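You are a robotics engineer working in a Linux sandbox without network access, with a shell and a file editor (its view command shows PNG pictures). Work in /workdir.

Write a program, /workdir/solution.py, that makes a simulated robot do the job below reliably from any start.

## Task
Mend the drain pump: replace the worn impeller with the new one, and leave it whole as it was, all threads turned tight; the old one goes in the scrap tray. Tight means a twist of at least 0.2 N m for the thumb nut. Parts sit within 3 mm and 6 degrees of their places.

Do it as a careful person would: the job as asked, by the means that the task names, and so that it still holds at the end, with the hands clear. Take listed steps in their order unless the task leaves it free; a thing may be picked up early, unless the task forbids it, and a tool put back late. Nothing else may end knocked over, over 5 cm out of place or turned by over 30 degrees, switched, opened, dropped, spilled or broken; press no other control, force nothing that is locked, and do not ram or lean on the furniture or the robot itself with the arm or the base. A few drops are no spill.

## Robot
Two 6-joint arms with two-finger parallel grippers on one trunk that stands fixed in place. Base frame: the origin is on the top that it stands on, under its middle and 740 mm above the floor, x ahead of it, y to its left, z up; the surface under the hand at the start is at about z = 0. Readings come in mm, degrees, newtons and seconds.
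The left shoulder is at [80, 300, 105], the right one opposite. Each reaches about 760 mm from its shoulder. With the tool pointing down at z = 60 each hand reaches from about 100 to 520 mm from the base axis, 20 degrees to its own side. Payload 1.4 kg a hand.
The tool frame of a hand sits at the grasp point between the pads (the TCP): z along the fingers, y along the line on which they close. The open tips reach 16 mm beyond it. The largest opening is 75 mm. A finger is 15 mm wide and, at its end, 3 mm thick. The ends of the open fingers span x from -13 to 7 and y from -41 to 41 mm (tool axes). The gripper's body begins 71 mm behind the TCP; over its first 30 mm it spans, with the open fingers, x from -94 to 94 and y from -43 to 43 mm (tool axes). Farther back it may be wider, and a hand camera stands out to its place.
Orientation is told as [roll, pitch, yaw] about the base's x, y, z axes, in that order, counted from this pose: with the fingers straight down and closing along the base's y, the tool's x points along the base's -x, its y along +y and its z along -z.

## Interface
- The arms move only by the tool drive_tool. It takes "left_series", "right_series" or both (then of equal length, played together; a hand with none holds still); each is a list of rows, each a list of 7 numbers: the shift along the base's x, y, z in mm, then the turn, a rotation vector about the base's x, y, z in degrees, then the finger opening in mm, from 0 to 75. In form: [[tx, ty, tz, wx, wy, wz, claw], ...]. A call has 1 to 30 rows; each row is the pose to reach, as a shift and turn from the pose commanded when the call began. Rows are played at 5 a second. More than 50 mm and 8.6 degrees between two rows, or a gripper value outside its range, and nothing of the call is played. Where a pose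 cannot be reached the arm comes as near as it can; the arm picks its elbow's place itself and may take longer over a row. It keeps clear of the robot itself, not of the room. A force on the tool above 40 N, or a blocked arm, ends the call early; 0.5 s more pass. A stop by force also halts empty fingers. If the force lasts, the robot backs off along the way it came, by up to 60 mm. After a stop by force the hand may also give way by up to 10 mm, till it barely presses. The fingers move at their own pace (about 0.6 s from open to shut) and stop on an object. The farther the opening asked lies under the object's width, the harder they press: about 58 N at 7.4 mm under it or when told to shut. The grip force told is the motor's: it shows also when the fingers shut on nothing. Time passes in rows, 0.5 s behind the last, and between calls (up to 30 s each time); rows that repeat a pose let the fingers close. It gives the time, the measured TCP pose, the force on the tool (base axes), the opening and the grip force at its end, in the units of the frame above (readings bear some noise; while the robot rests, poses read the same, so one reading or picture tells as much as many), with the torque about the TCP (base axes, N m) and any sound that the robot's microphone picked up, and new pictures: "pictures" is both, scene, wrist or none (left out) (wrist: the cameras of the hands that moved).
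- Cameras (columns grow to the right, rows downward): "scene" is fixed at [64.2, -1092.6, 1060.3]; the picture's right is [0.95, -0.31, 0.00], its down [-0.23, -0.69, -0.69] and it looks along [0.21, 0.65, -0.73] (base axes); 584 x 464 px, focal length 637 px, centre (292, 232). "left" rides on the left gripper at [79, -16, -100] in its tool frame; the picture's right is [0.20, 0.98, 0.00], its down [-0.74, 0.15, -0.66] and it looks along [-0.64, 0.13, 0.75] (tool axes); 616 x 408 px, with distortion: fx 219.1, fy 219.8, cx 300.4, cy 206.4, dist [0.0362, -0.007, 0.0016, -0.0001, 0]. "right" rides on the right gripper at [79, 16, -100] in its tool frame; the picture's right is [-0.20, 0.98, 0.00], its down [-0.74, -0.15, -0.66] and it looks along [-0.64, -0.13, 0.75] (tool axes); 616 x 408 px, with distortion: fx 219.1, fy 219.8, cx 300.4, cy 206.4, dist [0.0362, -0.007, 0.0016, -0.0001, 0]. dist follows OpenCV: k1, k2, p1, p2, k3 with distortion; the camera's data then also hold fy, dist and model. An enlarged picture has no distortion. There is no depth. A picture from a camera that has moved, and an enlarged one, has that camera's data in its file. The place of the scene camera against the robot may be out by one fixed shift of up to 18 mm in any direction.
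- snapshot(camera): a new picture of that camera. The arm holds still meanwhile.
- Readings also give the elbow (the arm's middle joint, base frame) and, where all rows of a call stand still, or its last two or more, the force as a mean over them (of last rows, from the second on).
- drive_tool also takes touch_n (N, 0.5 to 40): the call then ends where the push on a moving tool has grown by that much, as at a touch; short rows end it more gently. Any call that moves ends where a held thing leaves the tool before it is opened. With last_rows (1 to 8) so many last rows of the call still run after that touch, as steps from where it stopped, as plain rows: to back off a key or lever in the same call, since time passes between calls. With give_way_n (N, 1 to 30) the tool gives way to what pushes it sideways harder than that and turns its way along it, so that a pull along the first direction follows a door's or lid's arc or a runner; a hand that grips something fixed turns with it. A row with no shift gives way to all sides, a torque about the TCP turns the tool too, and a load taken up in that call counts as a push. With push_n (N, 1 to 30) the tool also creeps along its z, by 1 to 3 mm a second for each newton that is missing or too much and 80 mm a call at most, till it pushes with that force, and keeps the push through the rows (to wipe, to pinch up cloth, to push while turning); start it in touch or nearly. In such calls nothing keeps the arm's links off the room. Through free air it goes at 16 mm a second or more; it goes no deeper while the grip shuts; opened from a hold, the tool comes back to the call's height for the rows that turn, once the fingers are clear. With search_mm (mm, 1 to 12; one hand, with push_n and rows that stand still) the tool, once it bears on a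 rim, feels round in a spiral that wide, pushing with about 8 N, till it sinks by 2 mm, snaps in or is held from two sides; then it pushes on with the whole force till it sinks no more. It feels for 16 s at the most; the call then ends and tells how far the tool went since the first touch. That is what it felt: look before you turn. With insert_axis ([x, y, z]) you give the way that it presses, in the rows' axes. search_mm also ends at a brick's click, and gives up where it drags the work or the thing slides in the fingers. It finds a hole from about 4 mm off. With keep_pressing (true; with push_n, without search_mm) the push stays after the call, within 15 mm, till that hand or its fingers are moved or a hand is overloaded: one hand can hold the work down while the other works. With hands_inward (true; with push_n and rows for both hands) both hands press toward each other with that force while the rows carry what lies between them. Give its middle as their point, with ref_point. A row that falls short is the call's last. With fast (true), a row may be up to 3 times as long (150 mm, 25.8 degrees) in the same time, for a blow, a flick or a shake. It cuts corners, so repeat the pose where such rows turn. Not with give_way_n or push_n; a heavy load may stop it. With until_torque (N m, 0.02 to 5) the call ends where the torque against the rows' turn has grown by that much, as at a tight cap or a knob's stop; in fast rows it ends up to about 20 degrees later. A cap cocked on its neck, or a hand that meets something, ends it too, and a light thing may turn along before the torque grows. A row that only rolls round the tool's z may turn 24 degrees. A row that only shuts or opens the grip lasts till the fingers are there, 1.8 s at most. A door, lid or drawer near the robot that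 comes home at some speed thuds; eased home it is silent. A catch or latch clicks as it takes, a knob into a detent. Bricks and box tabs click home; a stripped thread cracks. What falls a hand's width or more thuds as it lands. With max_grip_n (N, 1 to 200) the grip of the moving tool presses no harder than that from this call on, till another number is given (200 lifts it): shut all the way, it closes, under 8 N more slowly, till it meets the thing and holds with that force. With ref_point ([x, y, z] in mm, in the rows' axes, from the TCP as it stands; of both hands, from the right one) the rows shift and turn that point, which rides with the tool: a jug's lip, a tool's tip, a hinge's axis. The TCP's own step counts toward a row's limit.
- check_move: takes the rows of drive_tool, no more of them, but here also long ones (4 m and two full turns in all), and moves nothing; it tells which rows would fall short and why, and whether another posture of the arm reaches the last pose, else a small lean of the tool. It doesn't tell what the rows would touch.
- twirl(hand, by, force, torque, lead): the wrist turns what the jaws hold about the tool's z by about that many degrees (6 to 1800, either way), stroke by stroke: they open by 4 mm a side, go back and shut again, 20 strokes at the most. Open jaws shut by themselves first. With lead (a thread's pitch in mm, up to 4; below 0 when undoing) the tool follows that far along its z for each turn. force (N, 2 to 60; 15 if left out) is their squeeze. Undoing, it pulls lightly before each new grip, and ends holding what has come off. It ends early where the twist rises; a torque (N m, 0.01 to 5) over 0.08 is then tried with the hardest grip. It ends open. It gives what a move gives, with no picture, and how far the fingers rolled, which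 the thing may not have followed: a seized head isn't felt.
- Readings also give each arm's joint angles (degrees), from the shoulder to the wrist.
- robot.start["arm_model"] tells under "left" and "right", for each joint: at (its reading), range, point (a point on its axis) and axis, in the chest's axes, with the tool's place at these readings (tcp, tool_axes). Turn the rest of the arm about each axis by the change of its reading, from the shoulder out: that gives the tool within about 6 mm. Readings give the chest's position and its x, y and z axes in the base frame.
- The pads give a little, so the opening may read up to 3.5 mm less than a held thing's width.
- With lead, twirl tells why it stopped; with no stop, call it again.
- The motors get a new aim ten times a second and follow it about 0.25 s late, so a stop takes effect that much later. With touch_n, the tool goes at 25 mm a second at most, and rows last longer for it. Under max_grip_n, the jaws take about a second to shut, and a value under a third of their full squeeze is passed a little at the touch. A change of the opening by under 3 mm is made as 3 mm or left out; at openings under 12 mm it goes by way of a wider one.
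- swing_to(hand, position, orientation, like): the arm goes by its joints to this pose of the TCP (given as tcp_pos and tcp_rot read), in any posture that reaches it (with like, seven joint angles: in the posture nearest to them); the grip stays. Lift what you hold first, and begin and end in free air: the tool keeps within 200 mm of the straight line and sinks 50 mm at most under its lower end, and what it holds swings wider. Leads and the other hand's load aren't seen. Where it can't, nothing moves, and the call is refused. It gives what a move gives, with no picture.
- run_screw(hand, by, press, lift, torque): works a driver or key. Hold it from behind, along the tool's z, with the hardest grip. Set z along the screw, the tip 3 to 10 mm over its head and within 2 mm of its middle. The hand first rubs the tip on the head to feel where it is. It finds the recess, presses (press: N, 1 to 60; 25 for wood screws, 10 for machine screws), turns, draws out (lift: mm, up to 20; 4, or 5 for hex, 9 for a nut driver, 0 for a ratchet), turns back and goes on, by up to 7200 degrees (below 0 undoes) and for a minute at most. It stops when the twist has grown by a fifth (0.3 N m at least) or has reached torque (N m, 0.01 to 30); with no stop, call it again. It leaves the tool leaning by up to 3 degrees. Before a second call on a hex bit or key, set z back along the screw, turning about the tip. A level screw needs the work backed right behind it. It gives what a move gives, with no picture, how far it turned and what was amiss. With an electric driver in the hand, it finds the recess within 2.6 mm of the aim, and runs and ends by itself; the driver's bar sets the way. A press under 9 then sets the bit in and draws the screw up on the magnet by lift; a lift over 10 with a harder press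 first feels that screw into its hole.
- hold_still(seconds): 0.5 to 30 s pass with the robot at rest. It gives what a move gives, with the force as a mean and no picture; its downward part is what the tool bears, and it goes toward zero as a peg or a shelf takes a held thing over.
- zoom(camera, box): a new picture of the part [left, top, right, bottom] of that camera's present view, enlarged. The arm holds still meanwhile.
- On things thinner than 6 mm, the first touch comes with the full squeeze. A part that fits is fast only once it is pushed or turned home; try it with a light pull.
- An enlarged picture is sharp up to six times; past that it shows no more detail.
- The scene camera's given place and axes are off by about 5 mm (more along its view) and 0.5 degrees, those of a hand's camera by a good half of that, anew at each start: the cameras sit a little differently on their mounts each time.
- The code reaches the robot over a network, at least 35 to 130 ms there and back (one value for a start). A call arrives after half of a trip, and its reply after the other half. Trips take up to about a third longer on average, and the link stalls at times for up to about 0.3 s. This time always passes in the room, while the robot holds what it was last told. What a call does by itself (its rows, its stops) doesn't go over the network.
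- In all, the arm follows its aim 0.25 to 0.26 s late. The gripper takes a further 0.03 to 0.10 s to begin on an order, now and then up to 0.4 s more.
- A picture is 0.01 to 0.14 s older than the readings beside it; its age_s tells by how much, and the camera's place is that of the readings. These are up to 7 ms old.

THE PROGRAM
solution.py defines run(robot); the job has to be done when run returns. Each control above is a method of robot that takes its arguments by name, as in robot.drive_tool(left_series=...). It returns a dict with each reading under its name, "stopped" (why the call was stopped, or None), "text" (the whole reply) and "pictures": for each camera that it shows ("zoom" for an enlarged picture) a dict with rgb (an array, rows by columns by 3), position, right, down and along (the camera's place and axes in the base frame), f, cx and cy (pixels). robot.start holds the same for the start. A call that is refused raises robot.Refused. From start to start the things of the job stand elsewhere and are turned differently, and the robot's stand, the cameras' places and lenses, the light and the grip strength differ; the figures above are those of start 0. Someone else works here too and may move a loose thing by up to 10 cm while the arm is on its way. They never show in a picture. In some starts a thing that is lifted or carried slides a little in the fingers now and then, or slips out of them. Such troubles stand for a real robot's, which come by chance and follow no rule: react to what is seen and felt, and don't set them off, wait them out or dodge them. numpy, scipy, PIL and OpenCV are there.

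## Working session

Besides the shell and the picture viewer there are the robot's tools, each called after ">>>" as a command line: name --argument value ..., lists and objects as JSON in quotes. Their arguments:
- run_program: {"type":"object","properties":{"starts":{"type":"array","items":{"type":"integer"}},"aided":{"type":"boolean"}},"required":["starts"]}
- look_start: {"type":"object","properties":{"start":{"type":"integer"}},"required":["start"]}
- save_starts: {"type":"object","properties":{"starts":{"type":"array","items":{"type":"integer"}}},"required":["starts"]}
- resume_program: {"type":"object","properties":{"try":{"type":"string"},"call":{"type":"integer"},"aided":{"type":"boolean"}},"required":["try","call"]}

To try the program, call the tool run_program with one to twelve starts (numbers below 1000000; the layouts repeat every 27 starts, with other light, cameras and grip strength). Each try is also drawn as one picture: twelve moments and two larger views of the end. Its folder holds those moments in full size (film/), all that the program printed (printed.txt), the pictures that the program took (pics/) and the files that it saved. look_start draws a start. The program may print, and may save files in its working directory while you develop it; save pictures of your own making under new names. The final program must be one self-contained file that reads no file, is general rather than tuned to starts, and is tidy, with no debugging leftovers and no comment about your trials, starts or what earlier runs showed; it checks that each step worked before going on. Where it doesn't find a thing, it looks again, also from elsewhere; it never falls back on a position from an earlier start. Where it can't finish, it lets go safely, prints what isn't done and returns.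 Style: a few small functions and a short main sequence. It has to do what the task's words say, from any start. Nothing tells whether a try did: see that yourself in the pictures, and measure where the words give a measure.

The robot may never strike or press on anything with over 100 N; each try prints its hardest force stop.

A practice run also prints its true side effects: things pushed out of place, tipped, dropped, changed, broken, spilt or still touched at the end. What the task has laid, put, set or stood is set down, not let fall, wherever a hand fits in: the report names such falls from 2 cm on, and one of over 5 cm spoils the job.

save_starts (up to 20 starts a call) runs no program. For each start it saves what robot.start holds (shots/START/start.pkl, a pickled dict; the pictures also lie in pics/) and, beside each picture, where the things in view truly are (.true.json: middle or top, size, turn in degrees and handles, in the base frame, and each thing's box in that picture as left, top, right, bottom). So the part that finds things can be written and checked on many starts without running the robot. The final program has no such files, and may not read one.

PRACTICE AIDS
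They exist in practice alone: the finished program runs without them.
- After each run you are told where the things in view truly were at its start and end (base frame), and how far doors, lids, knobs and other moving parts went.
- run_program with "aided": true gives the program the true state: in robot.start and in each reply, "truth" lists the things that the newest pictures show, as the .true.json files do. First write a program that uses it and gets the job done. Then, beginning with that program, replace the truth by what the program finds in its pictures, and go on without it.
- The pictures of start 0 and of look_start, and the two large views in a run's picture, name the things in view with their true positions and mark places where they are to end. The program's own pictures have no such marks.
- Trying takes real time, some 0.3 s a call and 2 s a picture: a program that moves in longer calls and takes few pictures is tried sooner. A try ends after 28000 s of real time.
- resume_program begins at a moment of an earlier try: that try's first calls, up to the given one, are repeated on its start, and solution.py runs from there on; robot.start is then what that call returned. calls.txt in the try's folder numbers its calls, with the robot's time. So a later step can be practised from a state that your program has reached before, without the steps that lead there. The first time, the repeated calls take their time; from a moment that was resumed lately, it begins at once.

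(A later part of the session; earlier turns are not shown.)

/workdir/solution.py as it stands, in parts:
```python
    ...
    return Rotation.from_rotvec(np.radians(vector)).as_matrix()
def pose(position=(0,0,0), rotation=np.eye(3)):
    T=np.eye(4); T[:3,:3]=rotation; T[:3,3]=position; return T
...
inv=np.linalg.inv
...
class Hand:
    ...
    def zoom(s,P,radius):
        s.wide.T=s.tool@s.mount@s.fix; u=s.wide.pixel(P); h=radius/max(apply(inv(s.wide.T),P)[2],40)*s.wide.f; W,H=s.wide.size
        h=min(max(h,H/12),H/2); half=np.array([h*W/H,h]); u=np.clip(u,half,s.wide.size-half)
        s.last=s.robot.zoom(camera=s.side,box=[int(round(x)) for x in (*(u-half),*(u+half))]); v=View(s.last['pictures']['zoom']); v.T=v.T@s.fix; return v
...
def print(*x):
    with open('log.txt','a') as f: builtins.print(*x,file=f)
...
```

```bash
cd /workdir
mkdir -p src; cat > src/10_geometry.py <<'E'
"""Replace the impeller of a drain pump.

Poses are 4x4 matrices in the base frame (mm, degrees). The arms' readings are a little
off, so every grip and every fit is lined up by a hand camera: a solid model of the part
is laid on the edges in the picture, which gives its pose relative to the fingers.
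"""
import itertools

import cv2
import numpy as np
from numpy.linalg import inv, norm
from scipy.ndimage import gaussian_filter1d
from scipy.spatial import ConvexHull
from scipy.spatial.transform import Rotation


class Trouble(Exception):
    """A step did not work."""


# ---------------------------------------------------------------- geometry

DOWN = np.diag([-1.0, 1.0, -1.0])
UP = np.array([0.0, 0.0, 1.0])
GRIP = np.array([-2.0, 0.0, 9.0])      # where the pads hold a part, in the tool frame
SHOULDER = {"left": np.array([60.0, 300.0, 105.0]), "right": np.array([60.0, -300.0, 105.0])}
UPPER_ARM, FOREARM, ELBOW_BEND, WRIST_LINK = 264.1, 252.2, 13.76, 74.0
WRIST = np.array([-44.0, 0.0, -166.3])  # where the last two axes meet, in the tool frame
JOINT_RANGE = np.array([[-140, -80, 22, -85, 8, -114], [140, 110, 168, 85, 172, 114]])


def turn(vector):
    return Rotation.from_rotvec(np.radians(vector)).as_matrix()


def turn_between(start, end):
    return np.degrees(Rotation.from_matrix(end[:3, :3] @ start[:3, :3].T).as_rotvec())


def pose(position=(0, 0, 0), rotation=np.eye(3)):
    matrix = np.eye(4)
    matrix[:3, :3], matrix[:3, 3] = rotation, position
    return matrix


def upright(x=0.0, y=0.0, z=0.0, yaw=0.0):
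    return pose((x, y, z), turn(UP * yaw))


def apply(frame, points):
    return np.asarray(points, float) @ frame[:3, :3].T + frame[:3, 3]


def place_of(frame):
    return frame[:3, 3]


def bearing(vector):
    return np.degrees(np.arctan2(vector[1], vector[0]))


def yaw_of(frame):
    return bearing(frame[:3, 0])


def tilt_of(frame):
    return np.degrees(np.arccos(np.clip(frame[2, 2], -1, 1)))


def wrapped(angle, period=360.0):
    return (angle + period / 2) % period - period / 2


def raised(frame, height):
    return pose(UP * height) @ frame


def swung(frame, centre, vector):
    """The frame turned about a point."""
    rotation = turn(vector)
    return pose(centre - rotation @ centre, rotation) @ frame


def between(start, end, share):
    return pose(place_of(start) + share * (place_of(end) - place_of(start)),
                turn(share * turn_between(start, end)) @ start[:3, :3])


def gripping(point, yaw, lean):
    """Tool pose with the pads on a point; the fingers lean toward the bearing `yaw`."""
    rotation = turn(UP * yaw) @ turn([0, -lean, 0]) @ DOWN
    return pose(point - rotation @ GRIP, rotation)


def joint_angles(side, tool):
    """The six joint angles that give a tool pose; an outstretched arm if it is too far."""
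    wrist = apply(tool, WRIST) - SHOULDER[side]
    swing = bearing(wrist)
    x, _, z = (turn(UP * -swing) @ tool[:3, :3]).T
    pitch = np.arctan2(z[0], -z[2])
    out = norm(wrist[:2]) - 20 - WRIST_LINK * np.sin(pitch)
    up = wrist[2] + WRIST_LINK * np.cos(pitch)
    span = np.clip(np.hypot(out, up), 20, UPPER_ARM + FOREARM - 0.01)
    lift = np.degrees(np.arctan2(out, up) - np.arccos(
        (UPPER_ARM ** 2 + span ** 2 - FOREARM ** 2) / (2 * UPPER_ARM * span)))
    elbow = 180 + ELBOW_BEND - np.degrees(np.arccos(
        (UPPER_ARM ** 2 + FOREARM ** 2 - span ** 2) / (2 * UPPER_ARM * FOREARM)))
    back = -np.array([np.cos(pitch), 0, np.sin(pitch)])
    roll = np.degrees(np.arctan2(np.cross(back, x) @ z, back @ x))
    return np.array([swing, lift, elbow, 180 - np.degrees(pitch) - lift - elbow,
                     90 + np.degrees(np.arcsin(z[1])), roll])


def arm_frames(side, angles):
    """Frames of the upper arm, forearm, wrist link and tool; a link runs along its z."""
    swing, lift, elbow, bend, sway, roll = angles
    upper = pose(SHOULDER[side], turn(UP * swing)) @ pose((20, 0, 0), turn([0, lift, 0]))
    fore = upper @ pose(UP * UPPER_ARM, turn([0, elbow - ELBOW_BEND, 0]))
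    link = fore @ pose(UP * FOREARM, turn([0, bend + ELBOW_BEND, 0]))
    tool = link @ pose(UP * WRIST_LINK, turn([90 - sway, 0, 0]) @ turn(UP * roll)) @ pose(-WRIST)
    return upper, fore, link, tool


def joint_room(side, tool):
    """Degrees left to the nearest end of a joint's range; negative if out of reach."""
    angles = joint_angles(side, tool)
    return min((angles - JOINT_RANGE[0]).min(), (JOINT_RANGE[1] - angles).min())


E
cat > src/20_shapes.py <<'E'
# ---------------------------------------------------------------- models of the parts

# Lightness (logarithm), yellowness and redness; only steps between them are used.
LOOK_WEIGHT = np.array([1.0, 2.5, 2.5])
LOOKS = {name: np.array(look) * LOOK_WEIGHT for name, look in dict(
    bench=(4.85, -0.05, -0.06), brass=(4.5, 0.65, 0.17), bore=(3.5, 0.4, 0.15),
    grey=(4.75, 0, 0), black=(4.0, 0, 0), steel=(4.9, 0.02, 0.02), red=(4.3, 0.1, 0.5),
    white=(5.2, 0.06, 0.03), worn=(4.6, 0.25, 0.12), finger=(3.8, 0, 0)).items()}


class Solid:
    """A convex piece of a part."""

    def __init__(self, look, points, planes=None):
        self.look, self.points = look, np.array(points, float)
        self.planes = planes if planes is not None else np.unique(
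            ConvexHull(self.points).equations.round(5), axis=0)


def lathe(look, *rings, sides=32):
    """A round solid from (radius, height) pairs."""
    angles = np.arange(sides) * 2 * np.pi / sides
    return [Solid(look, [(r * np.cos(a), r * np.sin(a), z) for r, z in rings for a in angles])]


def block(look, xs, ys, zs):
    return [Solid(look, list(itertools.product(xs, ys, zs)))]


def placed(frame, solids):
    back = inv(frame)
    return [Solid(s.look, apply(frame, s.points), s.planes @ back) for s in solids]


def repeated(frames, solids):
    return [solid for frame in frames for solid in placed(frame, solids)]


def fingers(gap):
    tip = [(5.7, 0, 14.7), (-5.1, 0, 14.7), (5.7, 2.9, 14.7), (-5.1, 2.9, 14.7)]
    knee = [(5.6, 0.4, -9.9), (-28.7, 0.3, -9.9), (5.6, 7.3, -9.9), (-28.7, 3, -9.9)]
    root = [(7.2, 4, -45), (-48, 2.6, -45), (7.2, 18.3, -45), (-48, 4, -45)]
    return [Solid("finger", (np.array(piece) + (0, gap / 2, 0)) * (1, side, 1))
            for side in (1, -1) for piece in (tip + knee, knee + root)]


PALM = block("finger", (-94, 20), (-70, 70), (-100, -36))
PLATE_TOP, NUT_SEAT, STUD_TOP = 70.0, 90.0, 102.0
STUDS = [upright(yaw=angle) @ upright(56) for angle in (90, 210, 330)]
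NUT = (lathe("brass", (12.7, 6.2), (12.7, 16.7), (11.7, 18)) + lathe("brass", (9, 0), (9, 6.5))
       + lathe("bore", (3, 17), (3, 18.05), sides=16))
COVER = (lathe("grey", (39.1, 0), (39.1, 20.8), (34, 26.2))
         + lathe("grey", (15.8, 20), (16.7, 47), (15.8, 51.8))
         + lathe("black", (11.9, 50), (11.9, 51.85))
         + placed(pose(UP * 11.5, turn([90, 0, 0])), lathe("grey", (9.6, 30), (9.6, 72)))
         + repeated(STUDS, lathe("grey", (9.1, 0), (9.1, 20)) + block("grey", (-20, -6), (-4, 4), (0, 14))))
MOTOR = (lathe("black", (67.65, 63.8), (67.65, PLATE_TOP))
         + repeated(STUDS, lathe("steel", (3, PLATE_TOP), (3, 99), (1.5, STUD_TOP), sides=16)))


E
cat > src/30_vision.py <<'E'
# ---------------------------------------------------------------- fitting a model to a picture

class View:
    """A picture without distortion, with its camera."""

    def __init__(self, picture, correction=np.eye(4)):
        self.rgb, self.f = picture["rgb"], picture["f"]
        self.centre = np.array([picture["cx"], picture["cy"]]) - 0.5
        self.size = np.array(self.rgb.shape[1::-1])
        if "dist" in picture:
            lens, ideal = (np.array([[self.f, 0, self.centre[0]], [0, fy, self.centre[1]], [0, 0, 1]])
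                           for fy in (picture["fy"], self.f))
            self.rgb = cv2.undistort(self.rgb, lens, np.array(picture["dist"]), None, ideal)
        axes = np.array([picture["right"], picture["down"], picture["along"]]).T
        self.camera = pose(picture["position"], Rotation.from_matrix(axes).as_matrix()) @ correction
        r, g, b = cv2.split(cv2.GaussianBlur(self.rgb.astype(np.float32), (0, 0), 0.8))
        looks = np.dstack([np.log((r + g + b) / 3 + 10), (g - b) / (g + b + 20), (r - g) / (r + g + 20)])
        self.looks = (looks * LOOK_WEIGHT).astype(np.float32)

    def pixel(self, points):
        local = apply(inv(self.camera), points)
        return local[..., :2] / np.maximum(local[..., 2:], 1) * self.f + self.centre

    def ray(self, pixels):
        flat = (np.asarray(pixels, float) - self.centre) / self.f
        return np.concatenate([flat, np.ones_like(flat[..., :1])], -1) @ self.camera[:3, :3].T

    def shows(self, pixels, border=4):
        return ((pixels > border) & (pixels < self.size - 1 - border)).all(-1)


def first_hit(solids, eye, rays):
    """Index of the solid that each ray meets first, or -1."""
    depth, index = np.full(len(rays), np.inf), np.full(len(rays), -1)
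    for number, solid in enumerate(solids):
        slope = rays @ solid.planes[:, :3].T + 1e-12
        reach = -(solid.planes[:, :3] @ eye + solid.planes[:, 3]) / slope
        enter = np.where(slope < 0, reach, 0).max(1)
        hit = (enter < np.where(slope > 0, reach, np.inf).min(1)) & (enter < depth)
        depth[hit], index[hit] = enter[hit], number
    return index


def silhouette(view, solid, spacing=5):
    """Points along a solid's outline, with their outward normals in the picture."""
    pixels = view.pixel(solid.points)
    ring = cv2.convexHull(pixels.astype(np.float32), returnPoints=False)[:, 0]
    ring = np.append(ring, ring[0])
    sides = np.diff(pixels[ring], axis=0)
    lengths = norm(sides, axis=1)
    run = np.append(0, np.cumsum(lengths))
    stops = np.arange(spacing / 2, run[-1], max(spacing, run[-1] / 400))
    side = np.searchsorted(run, stops) - 1
    share = ((stops - run[side]) / lengths[side])[:, None]
    points = solid.points[ring[side]] * (1 - share) + solid.points[ring[side + 1]] * share
    return points, sides[side, ::-1] * (1, -1) / lengths[side, None]


def visible_edges(view, solids, others):
    """Outline points that can be seen, their normals, and the step in looks across them."""
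    outlines = [silhouette(view, solid) for solid in solids]
    owner = np.concatenate([np.full(len(points), i) for i, (points, _) in enumerate(outlines)])
    points, normals = (np.vstack(column) for column in zip(*outlines))
    shown = view.shows(view.pixel(points))
    points, normals, owner = points[shown], normals[shown], owner[shown]
    scene = solids + others
    inner, outer, beyond = (
        first_hit(scene, place_of(view.camera), view.ray(view.pixel(points) + offset * normals))
        for offset in (-0.7, 1.5, 4))
    looks = np.array([LOOKS[solid.look] for solid in scene] + [LOOKS["bench"]])
    steps = looks[outer] - looks[owner]
    at_finger = np.array([solid.look == "finger" for solid in scene] + [False])[outer]
    keep = ((inner == owner) & (norm(steps, axis=1) > 0.15) & ~at_finger
            & (looks[beyond] == looks[outer]).all(1))
    return points[keep], normals[keep], steps[keep]


def edge_response(view, pixels, normals, steps, reach):
    """How much of the expected step the picture has at each offset along each normal."""
    offsets = np.arange(-reach - 3, reach + 4)[None, :, None]
    at = (pixels[:, None] + normals[:, None] * offsets).astype(np.float32)
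    looks = cv2.remap(view.looks, at[..., 0], at[..., 1], cv2.INTER_LINEAR, borderMode=cv2.BORDER_REPLICATE)
    profile = (looks * steps[:, None]).sum(2) / (steps ** 2).sum(1, keepdims=True)
    return 3.2 * gaussian_filter1d(profile, 0.8, axis=1, order=1)[:, 3:-3]


def best_shift(view, pivot, response, slopes):
    """The shift of the whole model that meets the most edges."""
    reach = response.shape[1] // 2
    sight = pivot - place_of(view.camera)
    axes = np.array([view.camera[:3, 0] * 0.8, view.camera[:3, 1] * 0.8, sight / norm(sight)])
    line = np.linspace(-1, 1, 15) * reach * norm(sight) / view.f
    shifts = np.array(list(itertools.product(line, line, line[::2]))) @ axes
    widened = cv2.dilate(response.astype(np.float32), np.ones((1, 1 + 2 * (reach // 12)), np.uint8))
    widened = np.pad(np.minimum(widened, 0.6), ((0, 0), (1, 1)))
    columns = np.rint(shifts @ slopes.T).astype(int).clip(-reach - 1, reach + 1) + reach + 1
    return shifts[widened[np.arange(len(response)), columns].mean(1).argmax()]


def nearest_edges(response, expected, width):
    """Offset of the best edge near the expected one, and how far it can be trusted."""
    reach = response.shape[1] // 2
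    offsets = np.arange(1 - reach, reach)
    middle = response[:, 1:-1]
    peaks = np.where((middle >= response[:, 2:]) & (middle > response[:, :-2]), middle.clip(0), 0)
    best = (peaks ** 0.7 * np.exp(-((offsets - expected[:, None]) / width) ** 2 / 4.5)).argmax(1)
    before, peak, after = (response[np.arange(len(best)), best + i] for i in range(3))
    fraction = (before - after) / np.minimum(2 * (before - 2 * peak + after), -1e-6)
    return offsets[best] + fraction.clip(-0.5, 0.5), np.clip(2 * peak, 0, 1) * (peak > 0.12)


def fit(view, model, guess, others=(), slack=(5, 2)):
    """Pose of a model in a view, and the share of its outline that lies on edges there.

    `slack` tells how far (mm, degrees) the guess may be off; `others` may hide the model.
    """
    pivot = apply(guess, np.mean([solid.points.mean(0) for solid in model], 0))
    doubt = np.diag(1.0 / np.repeat(slack, 3) ** 2)
    widest = min(1.6 * slack[0] * view.f / norm(pivot - place_of(view.camera)), 90)
    total = np.zeros(6)

    def moved(change):
        return pose(change[:3]) @ swung(guess, pivot, change[3:])

    for reach in [int(r) for r in (widest, widest / 2.5, widest / 6) if r > 7] + [6, 4, 3]:
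        points, normals, steps = visible_edges(view, placed(moved(total), model), list(others))
        if len(points) < 15:
            return guess, 0.0
        pixels, local = view.pixel(points), apply(inv(moved(total)), points)
        slopes = np.array([((view.pixel(apply(moved(total + 0.01 * axis), local)) - pixels) * normals).sum(1)
                           for axis in np.eye(6)]).T / 0.01
        response = edge_response(view, pixels, normals, steps, reach)
        change = np.zeros(6)
        if reach > 7:
            change[:3] = best_shift(view, pivot + total[:3], response, slopes[:, :3])
        for width in (max(reach / 5, 2), max(reach / 10, 1.5), 1.5):
            offsets, trust = nearest_edges(response, slopes @ change, width)
            for _ in range(4):
                weights = 0.2 * trust / (1 + (2 * (offsets - slopes @ change) / width) ** 2) ** 2
                change = np.linalg.solve(slopes.T @ (slopes * weights[:, None]) + doubt,
                                         slopes.T @ (weights * offsets) - doubt @ total)
        total = total + change
    tolerance = max(1.5, 0.35 * view.f / norm(pivot - place_of(view.camera)))
    agree = (abs(offsets - slopes @ change) < tolerance) & (trust > 0.3)
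    mark(view, apply(moved(total), local), agree)  # dev
    return moved(total), agree.mean()


E
cat > src/40_hand.py <<'E'
# ---------------------------------------------------------------- a hand and its camera

STICTION = np.array([0.2, 0.3, 0.3, 0.35, 0.3, 0.35])  # degrees that a joint trails its command


class Hand:
    """One arm. `aim` is the pose last commanded, `tool` the pose last read."""

    def __init__(self, robot, side):
        self.robot, self.side, self.reply = robot, side, robot.start
        self.aim, self.claw = self.tool, 75.0
        self.lens = View(robot.start["pictures"][side])
        self.mount, self.correction = inv(self.tool) @ self.lens.camera, np.eye(4)
        self.calibrated = False

    def read(self, name):
        return np.array(self.reply[f"{self.side}_{name}"], float)

    @property
    def tool(self):
        rotation = Rotation.from_euler("xyz", self.read("tcp_rot"), degrees=True).as_matrix()
        return pose(self.read("tcp_pos"), rotation @ DOWN)

    @property
    def gap(self):
        return float(self.read("finger_gap"))

    def play(self, poses, claws=None, **options):
        """Drive through poses, one a row; tells why the call stopped early, if it did."""
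        claws = np.broadcast_to(self.claw if claws is None else claws, len(poses))
        rows, last = [], np.zeros(3)
        for target, claw in zip(poses, claws):
            short = turn_between(self.aim, target)
            last = min((short, short * (1 - 360 / max(norm(short), 1))), key=lambda way: norm(way - last))
            rows.append([float(v) for v in (*(place_of(target) - place_of(self.aim)), *last, claw)])
        self.reply = self.robot.drive_tool(**{f"{self.side}_series": rows}, **options)
        self.claw, stopped = claws[-1], self.reply["stopped"]
        self.aim = self.tool if stopped or "out of reach" in self.reply["text"] else poses[-1]
        trace(self, len(rows), options)  # dev
        return stopped

    def glide(self, target, claw=None, step=30.0, **options):
        """Go straight to a pose, `step` mm a row at most."""
        rows = 1 + int(max(norm(place_of(target) - place_of(self.aim)) / step,
                           norm(turn_between(self.aim, target)) / 8))
        rows = min(rows, 30)
        return self.play([between(self.aim, target, (i + 1) / rows) for i in range(rows)], claw, **options)

    def set_claw(self, claw):
        return self.play([self.aim], claw)

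    def approach(self, goal, **options):
        """Command what brings the reading to `goal`, allowing for each joint's friction."""
        wanted, now, aimed = (joint_angles(self.side, frame) for frame in (goal, self.tool, self.aim))
        way = np.sign(wanted - now)
        ahead = np.where(abs(wanted - now) > 0.06, way * np.maximum(STICTION, way * (aimed - now)), aimed - now)
        return self.glide(arm_frames(self.side, wanted + ahead)[-1], **options)

    def miss(self, goal):
        """How far the pads are from where `goal` puts them (mm, degrees)."""
        return norm(apply(goal, GRIP) - apply(self.tool, GRIP)), norm(turn_between(self.tool, goal))

    def settle(self, goal, tolerance=0.5, tries=3):
        for _ in range(tries):
            if max(self.miss(goal)) > tolerance:
                self.approach(goal)

    def body(self):
        return placed(self.tool, fingers(self.gap) + PALM)

    def look(self, point, radius):
        """An enlarged picture of a ball round a point."""
        self.lens.camera = self.tool @ self.mount @ self.correction
        size = self.lens.size
        depth = max(apply(inv(self.lens.camera), point)[2], 40)
        half = size * np.clip(radius * self.lens.f / depth / size[1], 1 / 12, 1 / 2)
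        middle = np.clip(self.lens.pixel(point), half, size - half)
        box = [int(round(v)) for v in (*(middle - half), *(middle + half))]
        reply = self.robot.zoom(camera=self.side, box=box)
        seen_truth(reply)  # dev
        return View(reply["pictures"]["zoom"], self.correction)

    def calibrate(self):
        """Learn from the open fingertips how the camera sits on its mount."""
        view = self.look(place_of(self.tool), 40)
        seen, quality = fit(view, fingers(self.gap), self.tool, placed(self.tool, PALM), (5, 0.2))
        note("calibrate", self.side, place_of(inv(self.tool) @ seen), quality)  # dev
        if quality > 0.8:
            self.correction = self.correction @ inv(view.camera) @ self.tool @ inv(seen) @ view.camera
            self.calibrated = True


E
cat > dev/devtools.py <<'E'
# ---- dev tools
import pickle, time
from PIL import Image
np.set_printoptions(precision=1, suppress=True, linewidth=220)
DEV = dict(n=0, view=None, truth=[], t0=time.time())
def note(*x):
    with open('log.txt', 'a') as f:
        print(*[round(float(v), 2) if isinstance(v, (float, np.floating)) else v for v in x], file=f)
def mark(view, points, agree):
    if DEV['view'] is not view:
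        DEV['view'] = view; DEV['n'] += 1; DEV['im'] = view.rgb.copy()
    for u, g in zip(view.pixel(points), agree):
        cv2.circle(DEV['im'], (int(round(u[0])), int(round(u[1]))), 1, (0, 255, 0) if g else (255, 0, 255), -1)
    Image.fromarray(DEV['im']).save('fit%03d.jpg' % DEV['n'], quality=85)
def seen_truth(reply):
    DEV['truth'] = reply.get('truth', [])
def true(*names):
    return [(*[int(v) for v in x['centre']], int(x['yaw']), x['tilt']) for x in DEV['truth'] if x['name'] in names]
def trace(h, n, options):
    extra = ' | '.join(l for l in h.reply['text'].split('\n') if not l.startswith(('clock', 'left_', 'right_', 'chest', 'right joints allow', 'left joints allow')))
    note('    .', h.reply['clock'], h.side[0], n, h.read('tcp_pos'), 'lag', place_of(h.tool) - place_of(h.aim), 'F', h.read('force'), 'T', (h.read('ft_torque') * 100).astype(int), 'gap', h.gap, float(h.read('gripper_force')), options or '', extra)
def euler(T): return Rotation.from_matrix(T[:3, :3]).as_euler('xyz', degrees=True)
def dump_hand(h): return dict(side=h.side, aim=h.aim, claw=h.claw, mount=h.mount, correction=h.correction, pic=dict(rgb=h.lens.rgb, f=h.lens.f, cx=h.lens.centre[0] + .5, cy=h.lens.centre[1] + .5, position=(0, 0, 0), right=(1, 0, 0), down=(0, 1, 0), along=(0, 0, 1)))
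def load_hand(robot, d):
    h = Hand.__new__(Hand); h.__dict__.update(d); h.robot = robot; h.reply = robot.start; h.lens = View(d['pic']); h.calibrated = True; return h
E
cat > dev/build.sh <<'E'
#!/bin/bash
# build.sh [experiment]: dev build; build.sh final: clean build
cd /workdir
if [ "$1" = final ]; then cat src/*.py | grep -v '# dev$' > solution.py
else cat src/*.py dev/devtools.py ${1:+dev/$1.py} > solution.py; fi
python3 -m py_compile solution.py
E
chmod +x dev/build.sh
cat > dev/e8.py <<'E'
def run(robot):
    t=[x for x in robot.start['truth'] if x['name']=='drain pump motor'][0]
    P=upright(*t['centre'][:2],0,t['yaw']); a=Hand(robot,'right')
    a.glide(raised(a.aim,30)); az=bearing(place_of(P)-SHOULDER['right'])
    a.glide(gripping(apply(P,(0,0,150)),az,10)); a.calibrate()
    heights=[0,0,0]
    def pump(skip=None): return MOTOR+placed(upright(z=70),COVER)+[s for i in range(3) if i!=skip and heights[i] is not None for s in placed(raised(STUDS[i],90+heights[i]),NUT)]
    P,q=fit(a.look(apply(P,(0,0,90)),85),pump(),P,a.body(),(15,4)); note(place_of(P),euler(P),q)
    for i in range(3):
        S=STUDS[i]; h=0; az=bearing(place_of(P@S)-SHOULDER['right']); start=az-95; sweep=200
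        goal=lambda ang,up=0: P@gripping(apply(S,UP*(103+h+up)),ang-yaw_of(P),10)
        def look():
            nonlocal P,h
            v=a.look(apply(P,place_of(S)*.6+UP*95),60)
            P,q=fit(v,pump(i),P,a.body()+placed(P@raised(S,90+h),NUT))
            N,q2=fit(v,NUT,P@raised(S,90+h),a.body()+placed(P,pump(i)),(2,.1)); rel=place_of(inv(P@raised(S,90))@N); h=rel[2]
            e=apply(P@S,UP*(103+h))-apply(a.tool,GRIP)
            note(DEV['n'],'q',q,q2,'nut',rel,'e',e,true('drain pump motor'),[x for x in true('thumb nut') if norm(np.array(x[:2])-place_of(N)[:2])<25],int(time.time()-DEV['t0']))
            return e
        a.glide(goal(start-12,35),40); a.glide(goal(start,20)); look()
        a.glide(goal(start-12)); a.glide(goal(start),38); offset=np.zeros(3)
        for k in range(26):
            e=look(); offset+=e*(.8 if k==0 else .4)
            path=[pose(offset+UP*an/360)@goal(start+an) for an in np.linspace(0,sweep,11)]
            back=[pose(offset+UP*sweep/360)@goal(start+an) for an in [*np.linspace(sweep,-10,11),0]]
            if h<5:
                a.play([path[0]]+path+[path[-1]]+back,[38]+[22.5]*12+[38]*12,fast=True)
            else:
                a.play([path[0]]+path+[path[-1]],[38]+[22.5]*12,fast=True); z=a.tool[2,3]
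                a.glide(raised(path[-1],6)); note('pull',a.tool[2,3]-z)
                a.glide(raised(path[-1],9)); note('pull',a.tool[2,3]-z)
                look()
                if a.tool[2,3]-z>4.5: break
                a.play([path[-1],path[-1]]+back,[22.5]*2+[38]*12,fast=True)
            h+=sweep/360
        break
    pickle.dump((dump_hand(a),P),open('state.pkl','wb'))
E
dev/build.sh e8; python3 -c "
from solution import *
T=gripping(np.array([300,-200,100.]),70,12); q=joint_angles('right',T); print(q,abs(arm_frames('right',q)[-1]-T).max())"
```

```text
[ 23.4  -4.2 111.3  64.5  98.7 -46. ] 5.684341886080802e-14
```

>>> run_program --starts '[58]' --aided true

```text
start 58: the program ran to its end; ended at 83 s after 38 calls; force stops 0; side effects: pump nut is still touched; picture: runs/013_start58/film.png
truly, at the start (base frame, mm): drain pump motor middle [215.0, -66.0, 51.0], turned -72.0 degrees; new impeller middle [215.0, -278.0, 12.0], turned -96.0 degrees; pump cover middle [211.0, -67.0, 96.0], turned -72.0 degrees; thumb nut middle [268.0, -49.0, 99.0], turned -72.0 degrees; thumb nut middle [173.0, -28.0, 99.0], turned -72.0 degrees; thumb nut middle [203.0, -121.0, 99.0], turned -72.0 degrees; pump scrap top [402.0, -202.0, 4.0], turned 113.0 degrees; coiled drain hose middle [460.0, 310.0, 39.0], turned -90.0 degrees; scrap tray middle [402.0, -202.0, 14.0], turned 113.0 degrees; leaflet middle [681.0, -319.0, 133.0], turned -89.0 degrees; tool case middle [470.0, -730.0, 58.0], turned -2.0 degrees
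truly, at the end (base frame, mm): drain pump motor middle [216.0, -66.0, 51.0], turned -72.0 degrees; new impeller middle [215.0, -278.0, 12.0], turned -96.0 degrees; pump cover middle [212.0, -67.0, 96.0], turned -72.0 degrees; thumb nut middle [270.0, -49.0, 114.0], turned -60.0 degrees; thumb nut middle [174.0, -28.0, 99.0], turned -72.0 degrees; thumb nut middle [204.0, -121.0, 99.0], turned -72.0 degrees; pump scrap top [402.0, -202.0, 4.0], turned 113.0 degrees; coiled drain hose middle [460.0, 310.0, 39.0], turned -90.0 degrees; scrap tray middle [402.0, -202.0, 14.0], turned 113.0 degrees
```

```bash
cd /workdir; d=$(ls -d runs/* | tail -1); echo $d; grep -v '^    \.' $d/log.txt
```

```text
runs/013_start58
calibrate right [ 4.1  1.8 -0.9] 1.0
[216.5 -76.   -0. ] [ -1.5  -1.3 -72.5] 0.95
3 q 0.86 0.97 nut [ 0.1 -0.1  0.3] e [ -0.9  -2.9 -18.7] [(215, -66, 51, -72, 0)] [(268, -49, 99, -72, 0)] 7
4 q 0.85 0.8 nut [0.  0.4 0.2] e [0.5 0.3 1.9] [(215, -66, 51, -72, 0)] [(268, -49, 99, -72, 0)] 11
5 q 0.85 0.86 nut [0.  0.4 0.7] e [ 1.4 -0.6  1.3] [(215, -66, 51, -72, 0)] [(269, -49, 99, 108, 0)] 30
6 q 0.85 0.74 nut [0.1 0.2 1. ] e [1.5 1.4 0.6] [(215, -66, 51, -72, 0)] [(269, -49, 100, -53, 0)] 50
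7 q 0.87 0.77 nut [-0.   0.3  1.7] e [ 2.   1.5 -0.4] [(215, -66, 51, -72, 0)] [(269, -49, 101, 146, 0)] 69
8 q 0.87 0.79 nut [0.  0.1 2.4] e [ 0.1 -1.  -1.1] [(215, -66, 51, -72, 0)] [(269, -49, 101, -14, 0)] 91
9 q 0.86 0.79 nut [-0.   0.3  3. ] e [-0.4  1.2 -1.4] [(216, -66, 51, -72, 0)] [(269, -49, 102, -175, 0)] 110
10 q 0.86 0.74 nut [0.  0.2 3.4] e [ 0.8 -0.7 -0.6] [(216, -66, 51, -72, 0)] [(269, -49, 102, 23, 0)] 124
11 q 0.88 0.72 nut [0.  0.3 4.1] e [-0.9 -0.3 -0.4] [(216, -66, 51, -72, 0)] [(269, -49, 103, -136, 0)] 137
12 q 0.86 0.66 nut [0.1 0.4 4.6] e [-0.7 -0.7 -0.1] [(216, -66, 51, -72, 0)] [(269, -49, 103, 62, 0)] 152
13 q 0.86 0.77 nut [-0.   0.3  5.1] e [0.8 0.9 1.2] [(216, -66, 51, -72, 0)] [(269, -49, 104, -100, 0)] 171
pull 0.5
pull 0.8
14 q 0.83 0.63 nut [ 0.1 -0.1  5.3] e [-0.8 -0.1  0.7] [(216, -66, 51, -72, 0)] [(269, -49, 104, 100, 0)] 191
15 q 0.86 0.78 nut [-0.1  0.4  5.6] e [-0.2 -0.4  2.3] [(216, -66, 51, -72, 0)] [(269, -49, 104, 100, 0)] 197
pull 6.1
pull 8.5
16 q 0.8 0.07 nut [-0.5 -0.2  5.7] e [-1.6 -0.1 -6.3] [(216, -66, 51, -72, 0)] [(270, -49, 114, -60, 0)] 215
```

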